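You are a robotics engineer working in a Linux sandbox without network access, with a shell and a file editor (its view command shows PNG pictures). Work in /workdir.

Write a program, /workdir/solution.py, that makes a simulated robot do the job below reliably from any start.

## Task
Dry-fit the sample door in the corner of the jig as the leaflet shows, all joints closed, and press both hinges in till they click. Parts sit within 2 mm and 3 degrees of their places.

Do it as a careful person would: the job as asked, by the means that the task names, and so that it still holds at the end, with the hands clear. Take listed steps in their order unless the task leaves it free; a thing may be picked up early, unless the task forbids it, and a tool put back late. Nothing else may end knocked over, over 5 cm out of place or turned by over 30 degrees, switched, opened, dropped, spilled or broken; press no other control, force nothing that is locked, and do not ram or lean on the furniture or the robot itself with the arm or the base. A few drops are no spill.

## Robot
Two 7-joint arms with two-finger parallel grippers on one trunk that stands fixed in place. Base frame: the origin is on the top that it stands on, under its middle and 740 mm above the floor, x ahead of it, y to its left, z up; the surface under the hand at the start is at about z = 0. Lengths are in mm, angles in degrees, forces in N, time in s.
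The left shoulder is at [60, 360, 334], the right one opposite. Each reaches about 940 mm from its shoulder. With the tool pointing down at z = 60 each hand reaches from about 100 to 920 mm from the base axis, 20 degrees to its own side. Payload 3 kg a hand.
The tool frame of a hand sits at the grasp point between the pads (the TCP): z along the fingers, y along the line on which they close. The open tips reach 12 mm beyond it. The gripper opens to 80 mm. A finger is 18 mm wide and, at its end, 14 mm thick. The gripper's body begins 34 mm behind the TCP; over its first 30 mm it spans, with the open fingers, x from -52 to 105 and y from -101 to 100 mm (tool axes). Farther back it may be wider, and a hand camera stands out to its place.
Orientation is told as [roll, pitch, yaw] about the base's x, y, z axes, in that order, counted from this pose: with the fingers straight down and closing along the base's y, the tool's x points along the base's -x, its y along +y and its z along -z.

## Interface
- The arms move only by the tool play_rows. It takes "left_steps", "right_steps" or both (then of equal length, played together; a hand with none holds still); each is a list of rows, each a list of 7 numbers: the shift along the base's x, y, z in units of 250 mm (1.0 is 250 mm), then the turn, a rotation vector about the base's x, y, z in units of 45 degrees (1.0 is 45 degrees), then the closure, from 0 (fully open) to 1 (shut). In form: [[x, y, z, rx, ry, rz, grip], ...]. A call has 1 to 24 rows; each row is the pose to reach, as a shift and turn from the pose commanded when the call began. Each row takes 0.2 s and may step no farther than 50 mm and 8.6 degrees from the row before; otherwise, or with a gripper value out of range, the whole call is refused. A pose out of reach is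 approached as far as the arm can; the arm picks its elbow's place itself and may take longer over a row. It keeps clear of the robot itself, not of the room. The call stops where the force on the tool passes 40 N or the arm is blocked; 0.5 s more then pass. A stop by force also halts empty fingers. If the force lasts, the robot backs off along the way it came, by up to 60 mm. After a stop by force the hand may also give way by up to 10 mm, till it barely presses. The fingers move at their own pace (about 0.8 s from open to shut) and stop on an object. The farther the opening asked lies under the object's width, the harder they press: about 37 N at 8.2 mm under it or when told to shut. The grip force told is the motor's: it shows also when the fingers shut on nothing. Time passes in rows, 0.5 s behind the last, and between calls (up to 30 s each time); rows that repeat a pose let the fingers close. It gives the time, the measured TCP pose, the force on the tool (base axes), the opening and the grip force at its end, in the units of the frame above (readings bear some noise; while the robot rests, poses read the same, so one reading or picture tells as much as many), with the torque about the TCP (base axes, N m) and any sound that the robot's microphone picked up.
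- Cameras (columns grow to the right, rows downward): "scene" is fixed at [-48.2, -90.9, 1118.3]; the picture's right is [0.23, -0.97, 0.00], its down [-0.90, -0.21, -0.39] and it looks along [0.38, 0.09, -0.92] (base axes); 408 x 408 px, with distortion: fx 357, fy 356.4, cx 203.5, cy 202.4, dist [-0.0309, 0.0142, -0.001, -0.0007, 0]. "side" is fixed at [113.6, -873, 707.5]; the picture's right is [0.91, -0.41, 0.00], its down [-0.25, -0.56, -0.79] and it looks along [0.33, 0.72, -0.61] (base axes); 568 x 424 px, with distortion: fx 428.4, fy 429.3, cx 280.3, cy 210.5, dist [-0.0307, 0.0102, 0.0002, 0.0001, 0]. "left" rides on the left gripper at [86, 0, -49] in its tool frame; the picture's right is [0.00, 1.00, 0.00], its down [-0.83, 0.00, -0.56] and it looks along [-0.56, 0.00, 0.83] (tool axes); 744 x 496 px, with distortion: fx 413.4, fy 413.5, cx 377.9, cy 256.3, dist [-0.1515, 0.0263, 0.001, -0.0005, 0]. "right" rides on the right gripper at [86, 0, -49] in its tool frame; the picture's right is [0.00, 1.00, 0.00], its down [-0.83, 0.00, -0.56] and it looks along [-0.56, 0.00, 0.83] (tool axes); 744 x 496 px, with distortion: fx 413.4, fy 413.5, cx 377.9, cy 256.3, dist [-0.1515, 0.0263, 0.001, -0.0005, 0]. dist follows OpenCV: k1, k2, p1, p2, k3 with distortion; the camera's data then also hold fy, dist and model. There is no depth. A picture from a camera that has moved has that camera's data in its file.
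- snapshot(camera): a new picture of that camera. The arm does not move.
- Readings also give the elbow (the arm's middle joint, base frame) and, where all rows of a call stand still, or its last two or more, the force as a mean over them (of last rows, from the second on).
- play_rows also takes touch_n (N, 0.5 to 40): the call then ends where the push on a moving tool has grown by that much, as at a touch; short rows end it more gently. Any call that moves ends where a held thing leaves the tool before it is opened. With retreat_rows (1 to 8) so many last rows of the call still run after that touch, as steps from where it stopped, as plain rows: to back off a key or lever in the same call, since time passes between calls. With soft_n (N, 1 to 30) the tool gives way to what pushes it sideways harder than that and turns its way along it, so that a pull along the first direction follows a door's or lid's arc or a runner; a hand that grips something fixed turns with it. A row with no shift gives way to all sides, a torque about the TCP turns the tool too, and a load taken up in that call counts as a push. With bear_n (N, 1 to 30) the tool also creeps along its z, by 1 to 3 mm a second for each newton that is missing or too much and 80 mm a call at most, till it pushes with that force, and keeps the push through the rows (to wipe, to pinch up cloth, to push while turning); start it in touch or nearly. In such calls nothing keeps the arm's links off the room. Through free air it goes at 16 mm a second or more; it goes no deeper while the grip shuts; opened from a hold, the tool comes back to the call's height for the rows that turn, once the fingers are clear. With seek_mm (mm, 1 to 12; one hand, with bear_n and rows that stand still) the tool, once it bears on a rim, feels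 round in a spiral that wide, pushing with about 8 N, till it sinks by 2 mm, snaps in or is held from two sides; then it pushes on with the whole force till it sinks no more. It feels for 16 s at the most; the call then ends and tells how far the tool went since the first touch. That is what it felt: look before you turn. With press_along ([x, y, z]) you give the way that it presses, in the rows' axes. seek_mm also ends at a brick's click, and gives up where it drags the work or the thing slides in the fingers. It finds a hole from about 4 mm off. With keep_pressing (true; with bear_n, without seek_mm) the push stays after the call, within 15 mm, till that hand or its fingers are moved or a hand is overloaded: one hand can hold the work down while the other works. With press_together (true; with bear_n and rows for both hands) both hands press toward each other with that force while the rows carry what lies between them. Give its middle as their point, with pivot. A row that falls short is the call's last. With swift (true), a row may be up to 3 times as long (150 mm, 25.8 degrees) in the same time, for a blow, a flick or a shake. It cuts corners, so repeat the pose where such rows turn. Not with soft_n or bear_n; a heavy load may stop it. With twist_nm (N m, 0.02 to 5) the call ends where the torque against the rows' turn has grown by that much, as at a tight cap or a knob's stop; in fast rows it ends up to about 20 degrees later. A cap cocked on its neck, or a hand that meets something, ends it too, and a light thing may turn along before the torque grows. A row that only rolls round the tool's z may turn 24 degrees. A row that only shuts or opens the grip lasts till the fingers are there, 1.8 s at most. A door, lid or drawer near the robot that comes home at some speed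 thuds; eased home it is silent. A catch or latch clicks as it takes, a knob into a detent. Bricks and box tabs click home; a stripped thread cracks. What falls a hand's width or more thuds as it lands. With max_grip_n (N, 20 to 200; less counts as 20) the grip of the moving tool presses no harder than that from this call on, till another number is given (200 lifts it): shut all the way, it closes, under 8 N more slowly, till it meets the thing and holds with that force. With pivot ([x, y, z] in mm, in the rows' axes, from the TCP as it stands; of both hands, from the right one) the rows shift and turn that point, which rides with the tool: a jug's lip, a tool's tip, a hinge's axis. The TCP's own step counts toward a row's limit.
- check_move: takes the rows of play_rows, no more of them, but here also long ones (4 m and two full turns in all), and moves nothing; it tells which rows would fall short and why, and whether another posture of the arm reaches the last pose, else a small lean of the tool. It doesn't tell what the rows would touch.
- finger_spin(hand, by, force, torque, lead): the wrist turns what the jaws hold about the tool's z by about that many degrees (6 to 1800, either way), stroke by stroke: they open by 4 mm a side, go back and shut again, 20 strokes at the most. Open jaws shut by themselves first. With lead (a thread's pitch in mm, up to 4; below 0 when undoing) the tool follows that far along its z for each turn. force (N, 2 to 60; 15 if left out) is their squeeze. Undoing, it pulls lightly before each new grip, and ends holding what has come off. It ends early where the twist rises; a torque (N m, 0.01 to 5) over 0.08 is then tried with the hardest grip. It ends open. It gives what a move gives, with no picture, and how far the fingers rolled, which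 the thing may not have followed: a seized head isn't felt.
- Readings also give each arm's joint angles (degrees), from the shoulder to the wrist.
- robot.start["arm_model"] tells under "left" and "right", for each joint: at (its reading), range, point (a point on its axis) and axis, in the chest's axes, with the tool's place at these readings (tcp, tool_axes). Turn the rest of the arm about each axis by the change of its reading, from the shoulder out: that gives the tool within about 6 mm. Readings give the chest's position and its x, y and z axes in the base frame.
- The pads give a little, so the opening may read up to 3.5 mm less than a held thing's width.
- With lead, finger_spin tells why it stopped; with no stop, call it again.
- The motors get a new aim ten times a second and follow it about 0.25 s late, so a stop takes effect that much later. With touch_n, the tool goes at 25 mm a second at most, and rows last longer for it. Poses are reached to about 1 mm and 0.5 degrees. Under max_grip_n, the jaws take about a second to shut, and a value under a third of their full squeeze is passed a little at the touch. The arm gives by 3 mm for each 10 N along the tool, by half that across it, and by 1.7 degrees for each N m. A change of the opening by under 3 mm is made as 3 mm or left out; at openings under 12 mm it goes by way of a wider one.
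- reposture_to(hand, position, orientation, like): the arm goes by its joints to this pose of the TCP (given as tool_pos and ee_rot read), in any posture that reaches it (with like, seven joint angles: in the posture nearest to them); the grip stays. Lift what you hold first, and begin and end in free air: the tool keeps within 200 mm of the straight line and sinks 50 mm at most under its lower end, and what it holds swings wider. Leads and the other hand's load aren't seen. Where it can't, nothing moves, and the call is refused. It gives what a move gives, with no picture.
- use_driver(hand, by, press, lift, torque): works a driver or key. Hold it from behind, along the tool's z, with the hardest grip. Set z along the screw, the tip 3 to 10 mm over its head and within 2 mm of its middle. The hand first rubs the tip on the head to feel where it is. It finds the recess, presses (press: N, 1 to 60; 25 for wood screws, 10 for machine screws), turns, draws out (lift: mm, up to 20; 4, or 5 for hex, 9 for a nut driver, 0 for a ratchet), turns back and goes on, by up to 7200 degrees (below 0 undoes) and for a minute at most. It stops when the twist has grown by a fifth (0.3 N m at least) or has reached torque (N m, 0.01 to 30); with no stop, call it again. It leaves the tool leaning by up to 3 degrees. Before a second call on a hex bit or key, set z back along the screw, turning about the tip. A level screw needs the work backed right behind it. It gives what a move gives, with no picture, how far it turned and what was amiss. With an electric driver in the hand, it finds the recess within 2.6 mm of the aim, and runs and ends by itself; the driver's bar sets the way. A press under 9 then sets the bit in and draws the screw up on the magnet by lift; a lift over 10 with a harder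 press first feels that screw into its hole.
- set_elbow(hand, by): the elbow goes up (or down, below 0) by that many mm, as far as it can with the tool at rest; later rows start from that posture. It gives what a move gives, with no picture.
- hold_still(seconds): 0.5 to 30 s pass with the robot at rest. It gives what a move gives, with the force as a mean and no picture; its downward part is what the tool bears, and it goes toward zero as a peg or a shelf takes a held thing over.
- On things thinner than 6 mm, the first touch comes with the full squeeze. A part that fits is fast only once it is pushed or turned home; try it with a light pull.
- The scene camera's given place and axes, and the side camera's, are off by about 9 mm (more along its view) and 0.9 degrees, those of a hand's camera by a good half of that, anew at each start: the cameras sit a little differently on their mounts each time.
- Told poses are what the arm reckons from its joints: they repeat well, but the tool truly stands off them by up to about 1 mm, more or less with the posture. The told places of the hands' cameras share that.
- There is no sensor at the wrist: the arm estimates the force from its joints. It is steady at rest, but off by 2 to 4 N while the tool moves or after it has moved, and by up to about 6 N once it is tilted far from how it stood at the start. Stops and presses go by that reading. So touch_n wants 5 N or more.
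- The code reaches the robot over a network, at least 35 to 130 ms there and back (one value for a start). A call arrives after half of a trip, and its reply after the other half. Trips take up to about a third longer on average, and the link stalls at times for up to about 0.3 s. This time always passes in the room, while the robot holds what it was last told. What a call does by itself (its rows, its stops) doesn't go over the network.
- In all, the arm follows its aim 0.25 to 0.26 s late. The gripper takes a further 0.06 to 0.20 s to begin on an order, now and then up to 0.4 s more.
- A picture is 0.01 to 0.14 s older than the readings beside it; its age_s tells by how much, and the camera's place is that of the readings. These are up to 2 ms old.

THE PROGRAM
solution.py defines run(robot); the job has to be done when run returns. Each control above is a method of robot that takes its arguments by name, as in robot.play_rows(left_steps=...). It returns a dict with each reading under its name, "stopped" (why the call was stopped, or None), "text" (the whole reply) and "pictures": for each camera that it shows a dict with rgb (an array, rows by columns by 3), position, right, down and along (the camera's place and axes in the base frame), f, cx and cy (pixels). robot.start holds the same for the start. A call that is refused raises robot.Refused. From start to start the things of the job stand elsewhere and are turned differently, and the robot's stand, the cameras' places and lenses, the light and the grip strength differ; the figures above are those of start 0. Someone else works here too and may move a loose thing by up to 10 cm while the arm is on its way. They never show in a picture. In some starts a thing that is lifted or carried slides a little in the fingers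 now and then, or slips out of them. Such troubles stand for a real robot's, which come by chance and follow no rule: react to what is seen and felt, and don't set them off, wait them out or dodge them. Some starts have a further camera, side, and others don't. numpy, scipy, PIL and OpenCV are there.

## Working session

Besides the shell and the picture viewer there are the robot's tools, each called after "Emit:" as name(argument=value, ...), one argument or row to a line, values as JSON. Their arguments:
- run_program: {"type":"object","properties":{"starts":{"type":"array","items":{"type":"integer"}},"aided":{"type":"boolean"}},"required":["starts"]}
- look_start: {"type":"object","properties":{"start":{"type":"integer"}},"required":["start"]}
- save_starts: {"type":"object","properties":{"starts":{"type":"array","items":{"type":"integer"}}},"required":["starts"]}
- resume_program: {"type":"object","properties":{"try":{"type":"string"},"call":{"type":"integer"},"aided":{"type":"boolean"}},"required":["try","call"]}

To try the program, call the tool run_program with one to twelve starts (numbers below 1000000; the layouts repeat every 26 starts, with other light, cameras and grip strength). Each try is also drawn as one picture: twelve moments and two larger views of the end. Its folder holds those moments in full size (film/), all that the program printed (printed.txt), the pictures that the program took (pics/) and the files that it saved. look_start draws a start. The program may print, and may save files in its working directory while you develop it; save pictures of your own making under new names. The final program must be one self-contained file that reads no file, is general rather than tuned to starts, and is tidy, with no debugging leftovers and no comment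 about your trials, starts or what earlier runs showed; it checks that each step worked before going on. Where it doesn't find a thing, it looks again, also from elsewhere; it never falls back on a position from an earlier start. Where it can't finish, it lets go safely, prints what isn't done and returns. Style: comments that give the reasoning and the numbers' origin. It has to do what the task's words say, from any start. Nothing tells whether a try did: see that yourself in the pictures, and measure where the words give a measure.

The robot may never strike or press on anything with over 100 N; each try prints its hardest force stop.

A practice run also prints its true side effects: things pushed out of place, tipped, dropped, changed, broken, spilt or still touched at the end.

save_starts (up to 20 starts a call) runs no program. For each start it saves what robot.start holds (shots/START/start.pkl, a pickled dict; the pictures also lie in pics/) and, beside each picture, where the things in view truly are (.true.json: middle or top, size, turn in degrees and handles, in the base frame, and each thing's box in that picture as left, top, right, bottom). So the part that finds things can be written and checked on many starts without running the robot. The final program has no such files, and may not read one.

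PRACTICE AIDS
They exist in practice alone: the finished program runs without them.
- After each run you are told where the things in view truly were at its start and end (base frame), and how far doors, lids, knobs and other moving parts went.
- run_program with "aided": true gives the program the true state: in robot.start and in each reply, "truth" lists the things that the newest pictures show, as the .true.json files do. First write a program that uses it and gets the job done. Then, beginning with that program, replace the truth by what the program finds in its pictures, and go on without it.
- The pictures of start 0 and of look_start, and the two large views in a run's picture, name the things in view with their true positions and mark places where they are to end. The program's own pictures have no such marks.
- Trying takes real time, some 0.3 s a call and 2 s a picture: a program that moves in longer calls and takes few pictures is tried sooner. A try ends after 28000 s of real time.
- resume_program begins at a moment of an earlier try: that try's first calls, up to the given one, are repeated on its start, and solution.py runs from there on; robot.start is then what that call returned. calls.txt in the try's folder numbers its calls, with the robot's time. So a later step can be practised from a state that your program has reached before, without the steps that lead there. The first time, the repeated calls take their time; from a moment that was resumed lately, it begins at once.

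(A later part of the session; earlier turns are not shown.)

```bash
cd /workdir; cat dev/p4_shop.py
```

```text
# ---------------------------------------------------------------------------------------------
# Looking around: the jig, the cameras' calibration and the whereabouts of the parts
# ---------------------------------------------------------------------------------------------

JIG_MIDDLE = vec(135, 160, JIG_TOP)
DOOR_CORNERS = corners((-10, -10, DOOR_TOP), (270, 320, DOOR_TOP))
JIG_CORNERS = corners((-22, -22, JIG_TOP), (284, 335, JIG_TOP))
AREA = vec(-280, -420), vec(440, 740)       # the clear table round the jig, in the jig's frame
BENCH_EDGE = -272.0                         # behind the table; its top is at 160, with tools on it
SURVEY = [(260, -170), (30, -170), (-90, 500), (170, 500)]
LOOK_FLOOR = DOOR_TOP + HINGE.thick + 6      # a hinge that has gone astray may stand on the door
NEEDED = {BORED_STILE: 1, PLAIN_STILE: 1, RAIL: 2, SLAT: 4, HINGE: 2}


class Thing:
    """A part, and its poses in the jig's frame when first seen and when last seen or set down."""

    def __init__(self, kind, pose):
        self.kind, self.home, self.pose = kind, pose, pose
        self.groove_known = kind not in (RAIL, PLAIN_STILE)     # bores lie away from the groove

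    def distance(self, points):
        return self.kind.body.distance(self.pose.inverse()(points))


def patch(middle, half_x, half_y):
    return middle + corners((-half_x, -half_y, 0), (half_x, half_y, 0))


def on_jig(point):
    return JIG_BODIES[4].distance(vec(*point[:2], 5)) < 0


class Shop:
    """The two arms, what they have seen, and the looking that keeps this up to date."""

    def __init__(self, robot):
        self.robot, self.room = robot, Room()
        self.arms = [Arm(robot, name, self.room) for name in ("left", "right")]
        self.arms[0].other, self.arms[1].other = self.arms[::-1]
        self.busy = None                    # the arm at work; the other one is parked
        self.loose, self.fitted = [], []
        self.target = None                  # the part that is being fitted
        self.setbacks = 0                   # on the present part; each makes choices vary more
        self.whim = np.random.default_rng(0)

    def park(self, arm, floor=LOOK_FLOOR):
        """High up at the arm's own side, above anything that stands on the table."""
        self.mark_hinges()
        arm.travel([arm.frame.inverse() * Pose((330, 600 * arm.side, 400), tool_axes(40 * arm.side))], floor)
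        arm.parked = arm.joints

    def use(self, arm):
        if self.busy not in (None, arm):
            self.park(self.busy)
        self.busy = arm

    def choose(self, options, arms=None, further=None):
        """Of options (penalty, groups of poses, anything), the one that an arm does most easily,
        as (arm, option). The poses of a group are reached from one another by rows. `further` adds
        a cost of up to 20 that is slow to work out, so it is asked only of the best few."""
        self.mark_hinges()
        ranked, bound = [], np.inf
        penalties = [option[0] + self.whim.uniform(0, 2 * self.setbacks) for option in options]
        for penalty, option in sorted(zip(penalties, options), key=lambda pair: pair[0]):
            for arm in arms or self.arms:
                cost = penalty + (1.5 if self.busy not in (None, arm) else 0.0)
                for poses in option[1]:
                    # A stretched arm gives way more, and reaches across the other one's place.
                    cost += max(0, np.linalg.norm((arm.frame(poses[0].p) - arm.shoulder)[:2]) - 520) / 70
                    cost += arm.cost(poses) if cost < bound else np.inf
                if cost < bound:
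                    ranked.append((cost, arm, option))
                    bound = min(bound, cost + (20 if further else 0))
        best, least = None, np.inf
        for cost, arm, option in sorted(ranked, key=lambda item: item[0])[:30]:
            cost += min(further(arm, option), 20) if further and cost < least else 0
            if cost < least:
                best, least = (arm, option), cost
        if best is None:
            raise OutOfReach("no arm reaches there")
        return best

    # -- taking pictures ----------------------------------------------------------------------

    def snap(self, arm):
        return View(self.robot.snapshot(camera=arm.name)["pictures"][arm.name], arm)

    def look(self, points, eyes, arms=None, floor=LOOK_FLOOR):
        """A picture of `points` from one of the places `eyes`; the earlier ones are preferred."""
        options = []
        for (rank, eye), yaw, pitch in itertools.product(enumerate(eyes), range(0, 360, 30), (0, 16, 32)):
            axes = tool_axes(yaw, pitch)
            x, y, z = ((points - eye) @ axes @ CAMERA_AXES).T
            # 1 is the picture's border, or the row where the fingers begin.
            off = max(np.abs(x / z).max() / 0.9, np.abs(y / z + 0.14).max() / 0.47)
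            tool = Pose(eye - axes @ CAMERA_AT, axes)
            if z.min() > 0 and off < 1.5 and tool(FINGER_TIPS)[:, 2].min() > min(floor, LOOK_FLOOR):
                options.append((0.8 * min(rank, 1) + off ** 2 + 15 * max(0, off - 1), [[tool]]))
        arm, (_, (poses,)) = self.choose(options, arms)
        self.use(arm)
        arm.travel(poses, floor)
        return self.snap(arm)

    def look_down(self, points, height, arms=None, floor=LOOK_FLOOR):
        middle = points.mean(0)
        eyes = [vec(*middle[:2], 0) + vec(x, y, 1) * height
                for x, y in ((0, 0), (0.3, 0), (-0.3, 0), (0, 0.3), (0, -0.3))]
        return self.look(points, eyes, arms, floor)

    def covers(self, but=None):
        """Bodies that may hide edges: the jig's and those of the fitted parts."""
        return ([(Pose.flat(0, 0, 0, 0), body) for body in JIG_BODIES[2:4]]
                + [(thing.pose, thing.kind.body) for thing in self.fitted if thing is not but])

    def anchor(self, view, thing=None):
        """Re-seat a picture on the jig that it shows: this takes the arm's own error of up to a
        millimetre out of what is measured in it."""
        covers = self.covers()[2:] + ([(thing.pose, thing.kind.body)] if thing else [])
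        fit = Fit(JIG, Pose.flat(0, 0, 0, 0), [view], (2, 2, 0, 0, 0, 0.5), covers, (4, 3, 2, 2))
        if fit.share > 0.6:
            view.told = fit.pose.inverse() * view.told

    # -- getting ready ------------------------------------------------------------------------

    def jig_in(self, views, low, high, yaw):
        (score, pose), = Plan(views, low, high, 4.0).search(JIG, Pose.flat(0, 0, 0, 0), yaw + np.arange(-30, 31, 3), 1)
        return pose if score > 0.25 else None

    def find_jig(self):
        """The jig's rough pose in the base frame: from the fixed camera, or else by the hands."""
        views = [View(self.robot.snapshot(camera="scene")["pictures"]["scene"])]
        for y in (200, -200, 550, -550, None):
            jig = self.jig_in(views, (-50, -1000), (900, 1000), 180)
            if jig:
                return jig
            if y:
                views.append(self.look_down(patch(vec(380, y, 0), 150, 250), 480, floor=340))
        raise Trouble("the jig is nowhere to be seen")

    def mark_room(self, frame, foot, half_width):
        """Tell the arms about the leaflet, whose struts stand 80 mm in from its sides, and to keep
        above whatever is beyond the clear area."""
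        card, face = Pose((0, 0, 0), turn(0, LEAFLET_SLOPE)), (turn(0, LEAFLET_SLOPE) @ UP, (0, -3, 0))
        self.room.set_box("card", frame * foot * card, (-half_width, -3, -7), (half_width, 302, 3))
        self.room.set_box("struts", frame * foot, (80 - half_width, -3, 0), (half_width - 80, 180, 270), [face])
        self.room.set_box("bench", frame, (-900, -900, 0), (BENCH_EDGE, 1500, 165))
        self.room.set_box("tools", frame, (-900, -900, 0), (BENCH_EDGE - 50, 1500, 330))
        self.room.set_box("beside", frame, (-900, AREA[1][1], 0), (200, 1500, 270))

    def calibrate(self, arm):
        """A hand camera sits up to 15 mm and a degree off its told place. Seen with the wrist
        turned different ways, the jig gives both that error and its own pose; two views side by
        side tell the jig's turn from the camera's."""
        views = [self.look_down(JIG_CORNERS, 340, [arm])]
        jig = self.jig_in(views, (-130, -130), (400, 450), 0)
        if jig is None:
            raise Trouble(f"the {arm.name} camera does not see the jig")
        wide = (24, 14, 8, 4, 2, 2)
        fit = Fit(JIG, jig, views, reaches=wide, mount=arm.mount)
        for yaw, aside in ((-120, 0), (-65, 0), (0, 140), (0, -140), (65, 0), (120, 0)):
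            options = []
            for less, height in itertools.product((1, 0.8, 0.6), (190, 240)):
                axes = tool_axes(180 + yaw * less)
                eye = fit.pose(JIG_MIDDLE + (0, aside * less, 0)) - axes @ CAMERA_AXES[:, 2] * height / CAMERA_AXES[2, 2]
                options.append((10 * (1 - less) + height / 200, [[Pose(eye - axes @ CAMERA_AT, axes)]]))
            try:
                arm.travel(self.choose(options, [arm])[1][1][0], 110)
            except Trouble:
                continue
            views.append(self.snap(arm))
            fit = Fit(JIG, fit.pose, views, reaches=wide, mount=arm.mount)
        if len(views) < 6 or fit.share < 0.8:
            raise Trouble(f"the {arm.name} camera could not be calibrated")
        arm.shift_frame(fit.pose)

    def find_leaflet(self):
        points = corners((-50, -110, 0), (-170, 420, 240))[[0, 2, 5, 7]]
        view = self.look(points, [vec(x, 155, 380) for x in (130, 60, 200)])
        rest = Pose((0, 0, 0), turn(0, LEAFLET_SLOPE))
        (_, pose), = Plan([view], (-320, -220), (20, 530), 4.0).search(LEAFLET, rest, range(78, 103, 2), 1)
        fit = Fit(LEAFLET, pose, [view], covers=self.covers())
        if fit.share > 0.5 and fit.slack < 1.5:
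            self.mark_room(view.arm.frame, fit.pose * rest.inverse(), 213)

    def get_ready(self):
        for arm in self.arms:
            arm.move(arm.aim.shifted(UP * max(1, 400 - arm.aim.p[2])), 40)
            arm.parked = arm.joints
        for arm in self.arms:
            self.park(arm, 340)
        jig = self.find_jig()
        # Until the leaflet has been seen, a broad strip behind the back fence is kept clear.
        self.mark_room(jig, Pose.flat(-10, 160, 0, 90), 300)
        for arm in self.arms:
            arm.shift_frame(jig)
        for arm in list(self.arms):
            for attempt in range(3):
                try:
                    self.calibrate(arm)
                    break
                except Trouble:
                    arm.mount[:] = 0
            else:
                self.arms.remove(arm)       # the jig is out of this arm's reach
        if not self.arms:
            raise Trouble("neither hand camera could be calibrated")
        self.mark_room(self.arms[0].frame, Pose.flat(-40, 157, 0, 90), 270)
        self.find_leaflet()

    # -- finding parts ------------------------------------------------------------------------

    def bore_side(self, pose, views):
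        """+1 or -1 if a stile has bores on that side of its middle line, 0 if it is plain."""
        spots = {side: pose([(x + dx, 18 * side, 0) for x in (-90, 90) for dx in (-5, 0, 5)]) for side in (1, -1)}
        plain = pose([(x, 0, 0) for x in range(-140, 141, 10)])
        view = max(views, key=lambda view: view.sees(view.project(plain)).sum() - abs(view.camera.p[2]) / 1e3)
        for side, points in spots.items():
            points = points[view.sees(view.project(points))]
            if len(points) and np.median(view.warmth(points)) > np.median(view.warmth(plain)) + 0.25:
                return side
        return 0

    def footing(self, kind, pose, floor, things):
        """How well the jig and `things` would hold a part at the height `floor`: 1 if it lies squarely
        on them, less if it would lean, 0 if it would float. One picture alone does not tell a near
        thing from a far one well."""
        points = pose([kind.middle + (x * kind.length, 0, z * kind.thick) for x in np.linspace(-0.4, 0.4, 17)
                       for z in ((0,) if kind is not HINGE or pose.R[2, 2] > 0.9 else (-0.35, 0.4))])
        tops = [(body, body.top) for body in JIG_BODIES]
        tops += [(thing, thing.pose.p[2]) for thing in things if thing.kind is not HINGE]
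        under = np.max([top * (body.distance(points * (1, 1, 0) + UP * (top - 1)) < 0) for body, top in tops], 0)
        under = np.maximum(under, kind.laid_out_on * (floor > 0))
        bears = np.abs(under - floor) < 3
        if bears.any() and under.max() < floor + 3:
            if np.linalg.norm((points[bears].mean(0) - points.mean(0))[:2]) < 0.15 * kind.length:
                return 1.0
        return 0.6 * (under.min() - 3 < floor < under.max() + 3)

    def sightings(self, kind, plan, floors, known):
        """Likely poses of a kind of part that lies on one of the heights `floors`, best first,
        leaving out the places of the things `known`."""
        yaws = range(0, 360, 6) if kind is HINGE else range(0, 180, 3)
        found, covers = [], self.covers()
        for rest, floor in itertools.product(kind.rests, floors):
            for score, pose in plan.search(kind.shape, rest.shifted(UP * floor), yaws, 8):
                footing = self.footing(kind, pose, floor, known)
                if score < 0.2 or not footing:
                    continue
                if kind is HINGE:           # it is small, so views from afar only blur the verdict
                    view = max(plan.views, key=lambda view: len(kind.shape.samples(pose, view, covers))
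                               / np.linalg.norm(view.camera.p - pose.p))
                    fit = best_fit(kind.shape, around(pose, 2), [view], covers=covers, reaches=(4, 3, 2))
                else:
                    fit = Fit(kind.shape, pose, plan.views, covers=covers, reaches=(6, 4, 2))
                found.append((score * footing * fit.worth, fit.pose))
        things = []                         # a board is worth about 1, a hinge 0.4, chance edges 0.15
        for worth, pose in sorted(found, key=lambda item: -item[0]):
            side = self.bore_side(pose, plan.views) if kind in (BORED_STILE, PLAIN_STILE) else 0
            if (worth > 0.15 and bool(side) == (kind is BORED_STILE)
                    and all(other.distance(pose(kind.middle)) > 3 for other in known + things)):
                things.append(Thing(kind, pose * Pose.flat(0, 0, 0, 180 * (side < 0))))
        return things

    def survey(self, height=380):
        """Look over the whole table, and list the loose parts afresh."""
        views = []
        for x, y in SURVEY:
            try:
                views.append(self.look_down(patch(vec(x, y, 0), 120, 220), height))
            except Trouble:
                continue
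        self.loose = []
        plan = Plan(views, *AREA, 2.5)
        for kind, count in NEEDED.items():
            count -= sum(thing.kind is kind for thing in self.fitted)
            if count:
                self.loose += self.sightings(kind, plan, [kind.laid_out_on], self.loose + self.fitted)[:count]

    def mark_hinges(self):
        """Hinges are the only parts tall enough to be in the way of a hand."""
        for name in ("target", *range(NEEDED[HINGE])):
            self.room.solids.pop(name, None)
        for k, thing in enumerate(thing for thing in self.loose + self.fitted if thing.kind is HINGE):
            self.room.set_box("target" if thing is self.target else k, self.arms[0].frame * thing.pose,
                              HINGE.low, HINGE.high)

    def measure(self, thing, views, slack=1.6):
        """Fit a thing near its known pose; True, and the pose is kept, if it is really there.
        It is taken to rest as before unless another height or tilt fits clearly better."""
        kind, covers = thing.kind, self.covers(thing)
        level = best_fit(kind.shape, around(thing.pose, 4), views, ON_TABLE, covers)
        best, pose = level, level.pose
        if level.worth < 1.1:
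            roll = 5 if kind is HINGE or len(views) > 1 else 0.5
            free = Fit(kind.shape, pose, views, (10, 10, 10, roll, 5, 5), covers, axes=pose.R)
            if free.worth > level.worth + 0.1:
                best = free
                if np.abs(free.pose(kind.corners) - pose(kind.corners))[:, 2].max() > 3.5:
                    pose = free.pose
        # Metal shows its edges less well; an upright hinge's flange all but hides its cup.
        share, worst = (0.78, 0.45) if kind is not HINGE else (0.47, 0.25 if pose.R[2, 2] < 0.9 else -1)
        if best.share > share and best.worst > worst and level.slack < slack:
            thing.pose = pose
            return True
        return False

    def look_at(self, thing):
        points = thing.pose(thing.kind.corners)
        middle = points.mean(0)
        height = 195 if thing.kind is HINGE else 260
        view = self.look_down(points + (JIG_MIDDLE - middle) * (0.3, 0.3, 0) * on_jig(middle), height)
        if on_jig(middle):
            self.anchor(view, thing)
        return view

    def observe(self, thing):
        """Bring a thing's pose up to date, searching for it if it is not where it was."""
        if not self.measure(thing, [self.look_at(thing)]):
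            self.search(thing)
        if not thing.groove_known:
            self.find_groove(thing)

    def search(self, thing):
        """Look for a thing that was moved or dropped: round its last place, then further out."""
        last, kind = thing.pose, thing.kind
        others = [other for other in self.loose + self.fitted if other is not thing]
        height = 400 + self.whim.uniform(-60, 40) * bool(self.setbacks)
        for x, y in [last.p[:2], JIG_MIDDLE[:2], *SURVEY]:
            try:
                view = self.look_down(patch(vec(x, y, 0), 150, 220), height)
            except Trouble:
                continue
            plan = Plan([view], np.maximum(AREA[0], (x - 300, y - 340)), np.minimum(AREA[1], (x + 300, y + 340)), 2.5)
            for found in self.sightings(kind, plan, (0, JIG_TOP, BATTEN_TOP, PANEL_TOP, DOOR_TOP), others)[:3]:
                try:
                    close = self.look_at(found)
                except Trouble:
                    continue
                if self.measure(found, [close]) or self.measure(found, [view, close]):
                    thing.pose = found.pose
                    if not found.groove_known:      # from above it looks the same either way round
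                        turned = wrap(found.pose.yaw - last.yaw)
                        thing.pose = found.pose * Pose.flat(0, 0, 0, 180 * (abs(turned) > 90))
                        thing.groove_known &= np.linalg.norm(found.pose.p - last.p) < 15
                    return
        raise Trouble(f"a {kind.name} is nowhere to be seen")

    def shows_groove(self, thing, side):
        """Look at one long side of a board at a slant. A groove is a band of bare wood between two
        painted ones, warmer than both by 0.25 or more. None if that side is not to be seen."""
        face = side * thing.kind.width / 2
        bands = vec(*[[(x, face, z) for x in range(-60, 61, 5)] for z in (-3, -10.5, -16)])
        eyes = [thing.pose((x, face + side * out, out * 1.2)) for out in (105, 160) for x in (0, 50, -50, 100, -100)]
        try:
            view = self.look(thing.pose(bands[0]), eyes, floor=DOOR_TOP + 10)
        except Trouble:
            return None
        seen = Thing(thing.kind, thing.pose)
        if not self.measure(seen, [view], np.inf):
            return None
        points = seen.pose(bands)
        shown = view.sees(view.project(points)).all(0)
        for place, body in self.covers(thing) + [(t.pose, t.kind.body) for t in self.loose if t is not thing]:
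            shown &= ~body.hides(place.inverse()(points[2]), place.inverse()(view.camera.p), 0)
        if shown.sum() < 8:
            return None
        upper, middle, lower = np.median(view.warmth(points[:, shown] + UP * vec(-2, 0, 2)[:, None, None, None]), 2).T
        return (middle - np.maximum(upper, lower)).max() > 0.15

    def find_groove(self, thing):
        """Turn a board's frame so that -y is its grooved side. Only a groove that was seen settles
        this; a plain side gives a guess, which is checked once the board lies on the jig."""
        guess = -1
        for side in sorted((-1, 1), key=lambda side: -side * thing.pose.R[0, 1]):
            grooved = self.shows_groove(thing, side)
            if grooved is not None:
                guess = side if grooved else -side
            if grooved:
                thing.groove_known = True
                break
        thing.pose = thing.pose * Pose.flat(0, 0, 0, 90 + 90 * guess)
```

```bash
cd /workdir; sed -n 1,330p dev/p5_job.py
```

```text
# ---------------------------------------------------------------------------------------------
# The job
# ---------------------------------------------------------------------------------------------

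HOVER = 75.0                # above a grip: the camera then sees a board's sides and one end
CARRY_FLOOR = DOOR_TOP + 14                 # what is carried stays above this
TOUCH = 9.0                 # N; safely over the 2 to 6 N by which the force reading drifts
HARDEST_PRESS = 32.0        # N; a push fit needs up to 25 N, and the robot stops itself at 40 N
ATTEMPTS = 8                # looks at one part before the whole door is looked at again
PATIENCE = 12               # setbacks on one part before the job is given up
ROUNDS = 70                 # looks at the whole door; eleven do if nothing goes wrong
NEAR, NEAR_ENOUGH = 0.8, 1.4                # mm aimed for and mm accepted, of the 2 mm allowed
SHALLOW = 4.6               # fingers that hold the frame no deeper than this pass over the slats
PANEL_MIDDLE = vec(128.5, 152.5, PANEL_TOP)


class Step:
    """One part of the leaflet's sequence. `place` is its pose in the finished door. It is laid
    down at the offset `way[0]` from there and slid along the further offsets. An offset below zero
    lies beyond a stop: the arm gives 1.5 mm for 10 N, so the joint is closed with about 10 N."""

    def __init__(self, name, kind, x, y, yaw, way):
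        self.name, self.kind, self.way = name, kind, np.array(way, float)
        self.place = Pose.flat(x, y, PANEL_TOP if kind is SLAT else DOOR_TOP, yaw)

    def at(self, offset):
        return self.place.shifted((*offset, 0))

    def error(self, pose):
        """Offset (x, y, z) of a pose from the place, and its turn in degrees."""
        return pose.p - self.place.p, wrap(pose.yaw - self.place.yaw, 180 if self.kind is SLAT else 360)

    def off(self, pose, limit):
        """Whether a pose is off by over `limit` along x and along y. Where a fence or a groove's
        bottom stops the part, a little beyond is the camera's error. A slat that stands a little
        proud is left to the second rail."""
        offset, yaw = self.error(pose)
        stopped = (self.way[-1] < 0) | (self.kind is SLAT)
        off = (offset[:2] > (limit, 2.5 if self.kind is SLAT else limit)) | (offset[:2] < np.where(stopped, -2, -limit))
        off[0] |= abs(yaw) > limit or abs(offset[2]) > 1.5
        return off

    def in_line(self, pose):
        """Whether a part lies so that it may be caught in a joint. Along its length it may have been
        shoved by a hand's width."""
        offset, yaw = self.error(pose)
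        furthest = self.way[0] + 12 + 95 * np.abs(self.place.R[:2, 0])
        return (offset[:2] > -12).all() and (offset[:2] < furthest).all() and abs(wrap(yaw, 180)) < 10

    def under_way(self, pose):
        """Whether a part lies where it can be slid home from."""
        offset, yaw = self.error(pose)
        return self.in_line(pose) and (offset[:2] > -3).all() and abs(offset[2]) < 2.5 and abs(yaw) < 8


# The door is 257 by 305 mm, with the 40 mm slats centred in it. The grooves are a good millimetre
# deeper than the slats need, so the slats and the second rail are set by measure and not against a
# stop. Slats are laid a finger's thickness apart; the last one must still touch the battens.
STEPS = ([Step("bored stile", BORED_STILE, 28.5, 152.5, 90, [(4.5, 14), (1, 4), (-1.5, -1.5)]),
          Step("first rail", RAIL, 128.5, 28.5, 180, [(23, 12), (14, -0.3), (-1.5, -1.2)])]
         + [Step(f"slat {k + 1}", SLAT, 68.6 + 40.15 * k, 152.4, 90, [(gap, 20), (gap, 0)])
            for k, gap in enumerate((27, 23, 23, 19.5))]
         + [Step("second rail", RAIL, 128.5, 276.5, 0, [(23, 25), (13, 17), (0.4, 17), (0.4, 0), (-1.2, 0)]),
            Step("plain stile", PLAIN_STILE, 228.5, 152.5, -90, [(29, 12), (16, -0.3), (-2, -1.2)])])


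def hover(pose):
    return above(pose, HOVER)


def load_of(thing, grip):
    """Points of a held thing, in tool axes. It may swivel between the pads, so it is taken to reach
    as far as it would with 10 degrees either way."""
    outline = grip.inverse()(thing.kind.outline)
    return np.vstack([outline @ turn(1, swivel) for swivel in (-10, 10)])


def lifted(pose, load):
    return above(pose, max(40, CARRY_FLOOR + 8 - pose(with_tips(load))[:, 2].min()))


def pinch(x, depth, yaw, pitch):
    """A grip across a board, in the board's frame, with the tips `depth` under its top face."""
    lowest = TIP * math.cos(math.radians(pitch)) + FINGER_WIDTH / 2 * abs(math.sin(math.radians(pitch)))
    return Pose((x, 0, lowest - depth), tool_axes(yaw, pitch))


def floor_under(hinge):
    return min(hinge(np.c_[body.outline, np.full(len(body.outline), z)])[:, 2].min()
               for body in HINGE_BODIES for z in (body.bottom, body.top))


def arm_way(hinge):
    """The heading in which a lying hinge's arm points."""
    return math.degrees(math.atan2(hinge.R[1, 2], hinge.R[0, 2]))


def lying_grip(hinge, along, heading, pitch, lowest):
    """A grip on a lying hinge's arm, `along` mm from the flange, in the hinge's frame. The heading
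    counts from the way the arm points; the TCP stays `lowest` above the floor."""
    point = hinge((0, ARM_MIDDLE, along))
    point[2] = max(point[2], floor_under(hinge) + lowest)
    return hinge.inverse() * Pose(point, tool_axes(arm_way(hinge) + heading, pitch))


def tilted_grip(hinge):
    """The hand leans over the arm's tip by 47 degrees: its body then just clears the floor."""
    return lying_grip(hinge, ARM_TOP - 13, 0, 47, 18)


def wing_grip(hinge, side, heading, pitch):
    """A grip on a lying hinge from a dowel's end to the flange's face, clear of the cup. The
    hand's long side then lies along the hinge, which suits one that lies close by the leaflet."""
    point = hinge((28.5 * side, -3, -3.3))
    point[2] = floor_under(hinge) + 15 + abs(pitch) / 12
    return hinge.inverse() * Pose(point, tool_axes(arm_way(hinge) + heading, pitch))


def upright_grip(heading, pitch):
    """From above. At the heading 90 the camera sees the flange and, past it, the bores."""
    return Pose((0, ARM_MIDDLE, ARM_TOP - 13), tool_axes(heading, pitch))


class Joiner(Shop):
    """Puts the door together. Each part is looked at, the action that its state calls for is
    done, and it is looked at again, until it lies in its place."""

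    def __init__(self, robot):
        super().__init__(robot)
        self.held = None                    # the thing in the busy hand, and the grip on it
        self.closed = False                 # whether the last look showed every joint closed

    @property
    def boards(self):
        return [thing for thing in self.fitted if thing.kind is not HINGE]

    # -- gripping -----------------------------------------------------------------------------

    def finger_room(self, thing, tool, width):
        """How far each finger may open beyond `width` and still be as far off the neighbours;
        0 if it would come down on one."""
        others = [other for other in self.loose + self.fitted if other is not thing]
        for spare in (4, 3, 2.2, 1.6):
            points = tool([(x, side * (width / 2 + y), TIP) for side in (1, -1) for x in (-9, 0, 9)
                           for y in np.linspace(2, FINGER_THICK + 2 * spare, 4)])
            if all(body.distance(points).min() > 0 for body in others + JIG_BODIES):
                return spare
        return 0

    def grip_option(self, thing, grip, width, penalty, goal, askew=0):
        """An option for `choose`: gripping a thing across `width` and bringing it to the pose
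        `goal`. Jaws that come `askew` turn the thing to themselves as they shut."""
        tool = Pose(thing.pose(grip.p), turn(2, askew) @ thing.pose.R @ grip.R)
        span = width
        if thing.kind is HINGE:
            span = 16 + (width + 24 * abs(math.sin(math.radians(askew)))) / math.cos(math.radians(askew))
        spare = self.finger_room(thing, tool, span)
        return (penalty + (4 - spare) ** 2, [[hover(pose), pose] for pose in (tool, goal * grip)],
                thing.pose.inverse() * tool, grip, width, span + 2 * max(spare, 1.5))

    def close_on(self, arm, thing, grip, width, opening):
        """Take a last look from just above a thing, come down to a grip with the jaws at `opening`,
        shut them and check the width held. The tips feel their way from above its top."""
        arm.set_gap(FULL_GAP)
        if not self.measure(thing, [self.snap(arm)], slack=np.inf):
            raise Trouble(f"the {thing.kind.name} is not where it was")
        tool = thing.pose * grip
        arm.closure = 1 - opening / FULL_GAP
        top = max(DOOR_TOP, thing.pose(thing.kind.corners)[:, 2].max())
        arm.go(above(tool, max(20, top + 5 + TIP - tool.p[2])), settle=1)
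        if arm.move(tool, 10, touch_n=TOUCH):
            raise Trouble("the fingers met something on their way down")
        arm.set_gap(0)
        if not width - 6 < arm.gap < width + 2:
            raise Trouble("the grip missed")

    def take(self, thing, options):
        """Grip a thing in the best of some ways. The posture is chosen with the way to its goal in
        mind. Returns the arm, the grip and where the hand is to bring it."""
        def way_on(arm, option):
            _, ((over, tool), (_, put)), _, grip, _, _ = option
            load = load_of(thing, grip)
            start, end = max(over, lifted(tool, load), key=lambda pose: pose.p[2]), lifted(put, load)
            return arm.glide(start, end, arm.choices([start, tool]), arm.choices([end, put]), CARRY_FLOOR, load)

        arm, option = self.choose(options, further=lambda arm, option: way_on(arm, option)[0])
        _, (poses, (_, put)), approach, grip, width, opening = option
        _, chain = way_on(arm, option)
        self.use(arm)
        arm.travel(poses, like=None if chain is None else chain[0])
        self.close_on(arm, thing, approach, width, opening)
        return arm, grip, put

    def carry(self, arm, thing, grip, put):
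        """Lift what the hand grips and bring it over `put`: gliding low if the arm can, so that it
        does not fall far if it slips, and else by any free way."""
        load, self.held = load_of(thing, grip), (thing, grip)
        arm.go(lifted(arm.aim, load), 12)
        poses = [lifted(put, load), put, hover(put)]
        _, chain = arm.glide(arm.aim, poses[0], (np.zeros(1), arm.joints[None]), arm.choices(poses), CARRY_FLOOR, load)
        if chain is None or not arm.follow(chain[1:], CARRY_FLOOR - 4, load):
            arm.travel(poses, CARRY_FLOOR, load)
        if arm.gap < 5:
            raise Trouble(f"the {thing.kind.name} has slipped out")

    def set_down(self, arm, put, press):
        """Lower what is held till it lies. It may have slid down in the fingers by some mm."""
        arm.go(above(put, 20), 12)
        if not arm.move(above(put, 6), 4, touch_n=TOUCH):
            arm.move(above(put, -press), 1.5, touch_n=TOUCH)
        if arm.pose.p[2] > put.p[2] + 8:
            raise Trouble("something is in the way where a part is to be set down")

    def let_go(self, arm, spare):
        self.held = None
        arm.set_gap(min(FULL_GAP, arm.gap + 1 + 2 * spare))
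        arm.go(above(arm.aim, 12), 12)
        arm.go(above(arm.aim, HOVER - 12), 35)

    def recover(self):
        """After a setback: put down what is still held, right where it is, and rise clear."""
        self.setbacks += 1
        arm = self.busy
        if self.held:
            thing, grip = self.held
            if arm.gap > 5 and arm.force[2] < TOUCH:
                lowest = (arm.pose * grip.inverse())(thing.kind.corners)[:, 2].min()
                arm.move(above(arm.aim, -lowest - 3), 3, touch_n=TOUCH)
            thing.pose, self.held = arm.pose * grip.inverse(), None
        if arm.closure > 0.99 and arm.gap > 2:
            arm.set_gap(min(FULL_GAP, arm.gap + 6))
        arm.move(above(arm.aim, max(5, LOOK_FLOOR + TIP + 5 - arm.aim.p[2])), 20)

    # -- boards -------------------------------------------------------------------------------

    def draw_out(self, arm, thing, step):
        """If the gripped part lies in or near its place, open its joints the way they close."""
        offset = step.error(thing.pose)[0][:2]
        if step.in_line(thing.pose):
            for stop in step.way[::-1]:
                arm.move(arm.aim.shifted((*np.maximum(0, stop - offset), 0)), 3, touch_n=20)
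                offset = np.maximum(offset, stop)

    def lay(self, thing, step):
        """Carry a board to the jig. The frame's parts are held by their top 8 mm, so that the
        fingers clear fence and battens. A slat goes on into the rail's groove before it is let
        go, since the last one would tip off the battens' ends."""
        kind, options = thing.kind, []
        end = 78 if kind is SLAT else 60    # a board right under a shoulder is reached only near its end
        for x, yaw, pitch, flip in itertools.product((0, -15, 15, -30, 30, -45, 45, -end, end), (0, 180),
                                                     (0, 12, -10, 18, 24, 34, -20), (0, 180) if kind is SLAT else (0,)):
            # Near a slat's middle and its outer end the fingers go down beside the battens.
            depth = 8.5 if abs(x) <= 15 or (-x if flip else x) > 70 else 5
            if kind is not SLAT:
                depth = SHALLOW if step.in_line(thing.pose) else 8
            penalty = abs(pitch) / 5 + min(abs(x) / 25, 2.2) ** 2 + 3 * (depth < 8)
            options.append(self.grip_option(thing, pinch(x, depth, yaw, pitch), kind.width, penalty,
                                            step.at(step.way[0]) * Pose.flat(0, 0, 0, flip)))
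        arm, grip, put = self.take(thing, options)
        self.draw_out(arm, thing, step)
        self.carry(arm, thing, grip, put)
        self.set_down(arm, put, 0.5)
        if kind is SLAT:
            arm.move(arm.aim.shifted((*(step.way[1] - step.way[0]), 0)), 3, touch_n=TOUCH)
        laid = arm.pose * grip.inverse()
        thing.pose = Pose.flat(*laid.p[:2], step.place.p[2], laid.yaw)
        self.let_go(arm, 1.5 if kind is SLAT else 2.2)

    def slide(self, thing, step, trim):
        """Slide a part of the frame home. If it is out by more than a little, a joint may have jammed,
        so it is drawn open first."""
        options = [self.grip_option(thing, pinch(x, SHALLOW, yaw, pitch), thing.kind.width,
                                    abs(pitch) / 3 + (x / 15) ** 2, step.place)
                   for x, yaw, pitch in itertools.product((0, -20, 20, -45, 45), (0, 180), (0, 12, 24))]
        arm, (_, (poses, _), _, grip, width, opening) = self.choose(options)
        self.use(arm)
        arm.travel(poses)
        self.close_on(arm, thing, grip, width, opening)
        offset = step.error(thing.pose)[0][:2]
        for stop in step.way[-2:0:-1] if offset.max() > 2.5 else ():
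            if (offset < stop - 1).any():
                offset = np.maximum(offset, stop)
                arm.move(step.at(offset) * grip, 3, touch_n=20)
        for stop in step.way[1:-1]:
            if (offset > stop + 1).any():
                offset = np.minimum(offset, stop)
                arm.move(step.at(offset + trim) * grip, 4, touch_n=20)
        arm.move(step.at(step.way[-1] + trim) * grip, 3, settle=2, touch_n=20)
        thing.pose = step.at(np.maximum(0, (arm.pose * grip.inverse()).p - step.place.p)[:2])
        self.let_go(arm, 2.2)

    def push(self, thing, step, axis, trim):
        """Push a slat or stile toward the back fence (axis 0) or the side fence (axis 1) with the
        fingers' edges. Along its side they are spread, which squares it. At a slat's end they are
        shut, and keep 7 mm off its middle: the first slat lies partly under the stile's lip."""
        offset, yaw = step.error(thing.pose)
        back = np.eye(3)[axis]
        half = (thing.kind.width, thing.kind.length)[axis] / 2 + FINGER_WIDTH / 2
        end = step.place.p + back * (half + trim[axis]) + ((offset[0] + 7) * axis, 0, 0)
        end[2] = BATTEN_TOP - 1.5 + TIP
        run = back * (offset[axis] + 6 + 0.8 * abs(yaw))
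        options = []
        for heading in (180 + 90 * axis, 90 * axis):
            tool = Pose(end, tool_axes(heading))
            options.append((float(heading < 180), [[hover(tool.shifted(run)), tool.shifted(run), tool, hover(tool)]]))
        arm, (_, (poses,)) = self.choose(options)
        _, start, tool, _ = poses
        self.use(arm)
        arm.travel(poses)
        arm.closure = 1 - (50, 0)[axis] / FULL_GAP
        arm.go(above(start, 22), settle=2)
        if arm.move(start, 10, touch_n=TOUCH):
            raise Trouble("the fingers met something on their way down")
        arm.move(tool, 3, settle=1, touch_n=15)
        offset[axis] = max(0, (arm.pose.p - end) @ back)
        thing.pose = step.at(offset[:2])
        arm.go(arm.aim.shifted(back * 4))
        arm.go(hover(arm.aim), 35)

    def fit_board(self, thing, step):
        trim, aimed, nudges = np.zeros(2), np.zeros(2, bool), 0
        for _ in range(ATTEMPTS):
            self.observe(thing)
            offset = step.error(thing.pose)[0][:2]
            off = step.off(thing.pose, NEAR if nudges < 3 else NEAR_ENOUGH)
            if not off.any():
                return
            # What is left after a slide or push is the arm's own error; the next one allows for it.
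            trim -= 0.7 * offset * (aimed & off & (np.abs(offset) < 2.5))
```

```bash
cd /workdir; sed -n 330,600p dev/p5_job.py; cat dev/dbg.py; cat dev/build.sh dev/sum.sh dev/ed.py
```

```text
            trim -= 0.7 * offset * (aimed & off & (np.abs(offset) < 2.5))
            jammed = (aimed & (offset > 2.5)).any()
            aimed[:] = False
            if not step.under_way(thing.pose):
                self.lay(thing, step)
                continue
            if step.kind is SLAT:
                axis = int(offset[1] > 2.5)
                self.push(thing, step, axis, trim)
                aimed[axis] = True
            else:
                self.slide(thing, step, trim)
                aimed[:] = True
                thing.groove_known &= not jammed
            nudges += 1
        raise Trouble(f"the {step.name} could not be fitted")

    def loosen(self, thing):
        if thing in self.fitted:
            self.fitted.remove(thing)
            self.loose.append(thing)

    def take_out(self, thing, step):
        """Undo a step: draw the part out the way it went in, and put it back where it was found."""
        options = [self.grip_option(thing, pinch(0, SHALLOW, yaw, pitch), thing.kind.width, pitch / 3,
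                                    thing.home * Pose.flat(0, 0, 0, flip))
                   for yaw, flip, pitch in itertools.product((0, 180), (0, 180), (0, 12, 24))]
        arm, grip, put = self.take(thing, options)
        self.draw_out(arm, thing, step)
        self.loosen(thing)
        self.carry(arm, thing, grip, put)
        self.set_down(arm, put, 0.5)
        thing.pose = put * grip.inverse()
        self.let_go(arm, 2.2)

    def review(self):
        """Look at the door so far. If a part has been knocked out of it, those that came later are
        taken out too, so that the work can go on from there in the leaflet's order."""
        begun, boards = [], self.boards
        if self.target:
            self.observe(self.target)
            begun = [(self.target.pose, self.target.kind.body)]
            if self.target.kind is not HINGE and on_jig(self.target.pose.p):
                boards.append(self.target)
        view = self.look_down(DOOR_CORNERS, 300)
        self.anchor(view, self.target)
        for k, (thing, step) in enumerate(zip(self.boards, STEPS)):
            fit = Fit(step.kind.shape, step.place, [view], (5, 5, 0, 0, 0, 2), self.covers(thing) + begun)
            if fit.hits.sum() > 0.55 * fit.shown.sum() - 3:
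                thing.pose = fit.pose
                continue
            self.search(thing)
            if np.abs(step.error(thing.pose)[0]).max() > 12 or not step.under_way(thing.pose):
                for later in list(zip(boards, STEPS))[:k:-1]:
                    self.take_out(*later)
                self.loosen(thing)
                self.target = thing
                return

    def open_joint(self, limit):
        """The part of a finished frame to bear on if a joint has opened by over `limit`, as (thing,
        step), or None. The stiles hold the rails lengthways, and the frame holds the slats."""
        if len(self.boards) < len(STEPS):
            return None
        frame = [(thing, step) for thing, step in zip(self.boards, STEPS) if step.kind is not SLAT]
        off = [step.off(thing.pose, limit) & (step.kind is not RAIL, True) for thing, step in frame]
        # The plain stile drives all the others before it to the back fence.
        return frame[next((k for k in range(3) if off[k][1]), 3)] if np.any(off) else None

    def close_up(self, thing, step):
        if step.kind is BORED_STILE:        # its hinges leave no room for a grip
            self.push(thing, step, 1, vec(0, -1.2))
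        else:
            self.slide(thing, step, np.zeros(2))

    # -- hinges -------------------------------------------------------------------------------

    def staging_options(self, thing):
        hinge, options = thing.pose, []
        self.mark_hinges()
        if hinge.R[2, 2] > 0.9:
            place = Pose(PANEL_MIDDLE + UP * CUP_DEPTH, turn(2, 90))
            return [self.grip_option(thing, upright_grip(heading, pitch), ARM_WIDTH, abs(pitch) / 10, place)
                    for heading, pitch in itertools.product(range(0, 360, 90), (0, 15, -15, 30))]
        # With its arm toward the first hinge, the second has to lie further off for the next grip.
        for way, off in ((90, 0), (-90, 28 * (len(self.fitted) > len(STEPS)))):
            place = Pose(PANEL_MIDDLE + (off, -0.6 * way, hinge.p[2] - floor_under(hinge)),
                         turn(2, way - arm_way(hinge)) @ hinge.R)
            tilted = place * tilted_grip(place)
            later = min(15, *(arm.cost([hover(tilted), tilted]) for arm in self.arms))
            for heading, askew, pitch in itertools.product((0, 180), (0, -15, 15, -30, 30, -42, 42), (0, 20, -10, 35, 47)):
                grip = lying_grip(hinge, 44 + abs(askew) / 6, heading, pitch, 15 + abs(pitch) / 14)
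                options.append(self.grip_option(thing, grip, ARM_WIDTH, later + abs(askew) / 6 + abs(pitch) / 10,
                                                place, askew))
            for side, heading, pitch in itertools.product((1, -1), (90, 270), (0, 20)):
                options.append(self.grip_option(thing, wing_grip(hinge, side, heading, pitch), 15,
                                                later + 4 + pitch / 5, place))
        return options

    def stage(self, thing):
        """Bring a hinge from wherever it is to the middle of the door's panel. There is room there
        for the next grip, which there may not be beside the leaflet."""
        arm, grip, put = self.take(thing, self.staging_options(thing))
        self.carry(arm, thing, grip, put)
        self.set_down(arm, put, 1.5)
        thing.pose = put * grip.inverse()
        self.let_go(arm, 12)

    def stand_up(self, thing):
        """Turn a staged hinge upright and stand it on a rail. The hand ends leaning the other
        way by 60 degrees, camera down, so the camera has to hang beyond the door's edge."""
        side, options = np.sign(thing.pose.R[2, 1]), []
        for x, (y, yaw), askew in itertools.product((150, 110), ((280, 0), (25, 180)), (0, -25, 25)):
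            stand = Pose.flat(x, y, DOOR_TOP + CUP_DEPTH, yaw + askew + 90 - 90 * side)
            options.append(self.grip_option(thing, tilted_grip(thing.pose), ARM_WIDTH, abs(askew) / 12, stand))
        arm, grip, put = self.take(thing, options)
        self.carry(arm, thing, grip, put)
        self.set_down(arm, put, 1)
        thing.pose = put * grip.inverse()
        self.let_go(arm, 14)

    def line_up(self, arm, grip, seat):
        """Where the hand has to be for the held hinge to sit in its bores, from one picture that
        shows both. The hinge may have slid or swivelled between the pads."""
        view = self.snap(arm)
        guesses = [arm.pose * Pose((x, 0, z), np.eye(3)) * grip.inverse() for z in (0, 5, 10) for x in (0, -3, 3)]
        held = best_fit(HINGE_SHAPE, guesses, [view], (5, 1, 5, 0.5, 3, 0.5), reaches=(14, 8, 5, 3), axes=arm.pose.R)
        bores = Fit(BORES, seat, [view], (3, 3, 0, 0, 0, 1), [(held.pose, body) for body in HINGE_BODIES])
        if held.share < 0.58 or bores.share < 0.7:
            raise Trouble("the hinge and its bores are not clearly seen")
        return bores.pose * held.pose.inverse() * arm.pose

    def insert(self, arm, put):
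        """Lower a hinge into its bores. They are 0.7 mm wider than it is, so where it meets their
        rim it is tried that far to each side; feeling round under load would drag the door."""
        for aside in ((0, 0), (0.7, 0), (-0.7, 0), (0, 0.7), (0, -0.7)):
            over = put.shifted((*aside, CUP_DEPTH + 2.5))
            arm.go(over, 6, settle=1)
            arm.go(over.shifted((over.p - arm.pose.p) * (1, 1, 0)), settle=1)
            arm.move(above(arm.aim, -CUP_DEPTH), 1.5, touch_n=TOUCH)
            if arm.pose.p[2] < put.p[2] + 6:
                return
        raise Trouble("the hinge does not enter its bores")

    def press_in(self, thing, seat):
        """Take an upright hinge from above, put it into its bores unless it is there already, and
        bear on it about 4 N harder at a time. True once it has clicked."""
        options = [self.grip_option(thing, upright_grip(90, pitch), ARM_WIDTH, abs(pitch) / 2, seat)
                   for pitch in (0, -10, 10, 20)]
        arm, grip, put = self.take(thing, options)
        arm.clicked = False
        if np.linalg.norm(thing.pose.p - seat.p) > 6:
            self.carry(arm, thing, grip, put)
            arm.go(above(put, 28), 12)
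            self.insert(arm, self.line_up(arm, grip, seat))
        thing.pose = seat
        for _ in range(20):
            if arm.clicked or arm.force[2] > HARDEST_PRESS or arm.move(above(arm.aim, -2), settle=1):
                break
        arm.move(arm.pose, 3, settle=1)     # unwinds the arm, which would else flick the door
        self.let_go(arm, 8)
        return arm.clicked

    def fit_hinge(self, thing, seat):
        for _ in range(ATTEMPTS):
            self.observe(thing)
            hinge = thing.pose
            try:
                if hinge.R[2, 2] > 0.9:
                    if self.press_in(thing, seat):
                        return
                elif abs(hinge.R[1, 2]) > 0.85 and (np.abs(hinge((0, 0, 55)) - PANEL_MIDDLE)[:2] < (36, 25)).all():
                    self.stand_up(thing)
                else:
                    self.stage(thing)
            except OutOfReach:
                self.setbacks += 1
                self.stage(thing)
        raise Trouble("a hinge could not be pressed in")

    # -- the whole ----------------------------------------------------------------------------

    def next_loose(self, kind):
        """The next part of a kind. Boards are taken from the far side, so that those close to a
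        shoulder have room round them in their turn; hinges from the side away from the leaflet."""
        for height in (380, 300, 440, None):
            things = [thing for thing in self.loose if thing.kind is kind]
            if things:
                return min(things, key=lambda thing: -thing.pose((0, 0, 30))[1] if kind is HINGE else thing.pose.p[0])
            if height:
                self.survey(height)
        raise Trouble(f"no {kind.name} is to be seen")

    def fit_next(self):
        count = len(self.boards)
        thing = self.target = self.target or self.next_loose(STEPS[count].kind if count < len(STEPS) else HINGE)
        if thing.kind is HINGE:
            self.fit_hinge(thing, self.boards[0].pose * SEATS[len(self.fitted) - count])
        else:
            self.fit_board(thing, STEPS[count])
        self.loose.remove(thing)
        self.fitted.append(thing)
        self.target, self.setbacks = None, 0

    def build(self):
        """Look at the door and do the first thing that it lacks, until it lacks nothing. A gap
        that will not close is given up by and by, so that it does not hold up the hinges."""
        self.get_ready()
        closings = 0
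        for _ in range(ROUNDS):
            try:
                if self.fitted:
                    self.review()
                joint = self.open_joint(min(1 + 0.15 * closings, 1.8))
                if joint and closings < 8:
                    closings += 1
                    self.close_up(*joint)
                elif len(self.fitted) < sum(NEEDED.values()):
                    self.fit_next()
                else:
                    self.closed = not joint
                    return
            except Trouble:
                if self.setbacks >= PATIENCE:
                    raise
                self.recover()

    def stand_back(self):
        """Put down whatever is held, and take the hand away from the work."""
        if self.busy:
            self.recover()
            self.park(self.busy)


def run(robot):
    joiner = Joiner(robot)
    for part in (joiner.build, joiner.stand_back):
        try:
            part()
        except Trouble as trouble:
            print(f"Stopped: {trouble}.")
    boards = len(joiner.boards)
    to_do = [step.name for step in STEPS[boards:]] + ["first hinge", "second hinge"][len(joiner.fitted) - boards:]
    to_do += [] if joiner.closed else ["a last look that shows all joints closed"]
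    print("Not done: " + ", ".join(to_do) if to_do else "The door is closed and both hinges have clicked in.")

import pickle, time
np.set_printoptions(suppress=True,precision=1,linewidth=170)
CNT=[0]
_print=print;_log=open('log.txt','w')
def print(*a):
    _print(*a,file=_log,flush=True)
    if str(a[0]).startswith(('Not done','The door is','Stopped')): _print(*a)
def T(a): return 't%.0f'%a.reply['time']
def P(p): return '%s y%.1f t%.1f'%(p.p.round(1),p.yaw,math.degrees(math.acos(min(1,p.R[2,2]))))
def show(a,tag=''):
    o=a.reply;n=a.name
    print(' ',tag,n[0],T(a),'aim',a.aim.p.round(1),'d',(a.pose.p-a.aim.p).round(1),'F',a.force.round(1),'gap',a.gap,'J',a.joints.round().astype(int).tolist(),(o['stopped'] or '')[:75],'')
def wrapm(cls,name,after):
    old=getattr(cls,name)
    def new(self,*a,**k):
        r=old(self,*a,**k);after(self,r,*a,**k);return r
    setattr(cls,name,new)
def _snap(self,arm):
    pic=self.robot.snapshot(camera=arm.name)['pictures'][arm.name];v=View(pic,arm);CNT[0]+=1;v.n=CNT[0]
    pickle.dump(dict(pic=pic,name=arm.name,frame=(arm.frame.p,arm.frame.R),mount=arm.mount.copy(),pose=(arm.pose.p,arm.pose.R),gap=arm.gap,
      things=[(t.kind.name,t.pose.p,t.pose.R,t in self.fitted) for t in self.loose+self.fitted]),open('v%03d.pkl'%v.n,'wb'))
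    return v
Shop.snap=_snap
def _fit(self,r,shape,pose,views,*a,**k):
    import sys
    who=sys._getframe(2).f_code.co_name
    if who in('sightings','best_fit') or who=='anchor' and self.shown.sum()==0 or who=='calibrate' and len(views)<7 or who=='anchor' and (self.share>.6 or self.shown.sum()<20) or who=='measure' and self.share>(.62 if shape.kind==ANY else .85) and self.worst>.5 or who=='review' and self.hits.sum()>=.8*self.shown.sum(): return
    print('  fit',who,[getattr(v,'n',0) for v in views],P(self.pose),'moved',(self.pose.p-pose.p).round(1),'s%.2f w%.2f k%.2f'%(self.share,self.worst,self.slack),views[0].mount.round(2).tolist() if k.get('mount') is not None else '')
wrapm(Fit,'__init__',_fit)
_bf=best_fit
def best_fit(shape,guesses,views,*a,**k):
    import sys
    f=_bf(shape,guesses,views,*a,**k);who=sys._getframe(1).f_code.co_name
    if who=='line_up' or who=='measure' and not(f.share>(.66 if shape.kind==ANY else .85) and f.worst>.5 and np.linalg.norm(f.pose.p-guesses[0].p)<4):
        print('  best',who,[getattr(v,'n',0) for v in views],P(f.pose),'moved',(f.pose.p-guesses[0].p).round(1),'s%.2f w%.2f k%.2f'%(f.share,f.worst,f.slack))
    return f
def _gl(self,r,*a):
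    import sys
    if sys._getframe(2).f_code.co_name=='carry' and not r[0]<6: print('  glide cost %.1f'%r[0])
wrapm(Arm,'glide',_gl)
_rp=Arm.reposture
def _rp2(self,q):
    try: _rp(self,q)
    except self.robot.Refused as e:
        print('  REFUSED',self.name[0],self.joints.round().astype(int).tolist(),q.round().astype(int).tolist(),'own %.0f room %.0f'%tuple(c[0] for c in self.clearances(q[None])),str(e)[:260]);raise
    if np.abs(self.joints-q).max()>15: print('  OTHER POSTURE',self.name[0],q.round().astype(int).tolist(),self.joints.round().astype(int).tolist())
Arm.reposture=_rp2
_T=Trouble.__init__
def _tr(self,*a):
    _T(self,*a);print('  TROUBLE',*a)
Trouble.__init__=_tr
def _mv(self,r,goal,*a,**k):
    if r or np.abs(self.force).max()>12: show(self,'move')
    if r and 'as much as was asked' not in r: print('   TEXT',r,'|',' / '.join(l for l in self.reply['text'].split('\n') if not l.startswith(('left_','right_','chest','time'))))
wrapm(Arm,'move',_mv)
wrapm(Arm,'set_gap',lambda self,r,gap,**k:show(self,'gap%g'%gap) if gap==0 and 1<self.gap<30 else None)
wrapm(Shop,'survey',lambda self,r,*a:[print(' found',t.kind.name,P(t.pose)) for t in self.loose])
wrapm(Shop,'find_groove',lambda self,r,t:print(' groove',t.kind.name,P(t.pose),t.groove_known))
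def _obs(self,r,t):
    k=len(self.boards)
    if t.kind is HINGE: print(T(self.busy),'hinge',P(t.pose))
    else:
        o,y=STEPS[k].error(t.pose);print(T(self.busy),STEPS[k].name,'offset',o.round(2).tolist(),'yaw %.2f'%y,P(t.pose)[-5:])
wrapm(Shop,'observe',_obs)
wrapm(Joiner,'review',lambda self,r:print(T(self.busy),'REVIEW',' '.join('(%.1f %.1f %.1f)'%(*s.error(t.pose)[0][:2],s.error(t.pose)[1]) for t,s in zip(self.boards,STEPS))))
wrapm(Shop,'shows_groove',lambda self,r,t,side:r is None and print('  side not seen',side))
wrapm(Joiner,'insert',lambda self,r,arm,put:show(arm,'inserted %s'%(arm.pose.p-put.p).round(1)))
wrapm(Joiner,'line_up',lambda self,r,arm,grip,seat:print('  lineup',(r.p-seat(grip.p)).round(1),P(r)))
wrapm(Arm,'read',lambda self,r,reply:reply.get('heard') and print('  HEARD',reply['heard'],T(self),self.force.round(1)))
for _n in ('lay','slide','push','stage','stand_up','press_in','search','take_out'):
    def _w(old,n):
        def new(self,*a,**k):
            print(' >',n,*[x for x in a[2:] if not isinstance(x,Pose)]);return old(self,*a,**k)
        return new
    setattr(Joiner,_n,_w(getattr(Joiner,_n),_n))
#!/bin/bash
# usage: build.sh [extra files...]
cd /workdir/dev; cat p[0-9]_*.py "$@" > ../solution.py; python3 -m py_compile ../solution.py && wc -l ../solution.py
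#!/bin/bash
# usage: sum.sh RUN : one block per start with its setbacks
for d in /workdir/runs/$(printf %03d $1)_*; do echo "== $(basename $d) $(tail -1 $d/log.txt | cut -c1-60) | acts: $(grep '^ >' $d/log.txt | awk '{print $2}' | sort | uniq -c | awk '{printf "%s %s ",$2,$1}')"; grep -n "TROUBLE" $d/log.txt | cut -c1-110 | head -${2:-8}; grep REVIEW $d/log.txt | tail -1; done
path=None
def edit(p):
    global s,path
    if path: open(path,'w').write(s)
    path=p and '/workdir/dev/'+p
    if p: s=open(path).read()
def rep(a,b):
    global s
    assert s.count(a)==1,(a,s.count(a));s=s.replace(a,b)
def between(a,b,new):
    global s
    i=s.index(a);j=s.index(b,i) if b else len(s);s=s[:i]+new+s[j:]
```

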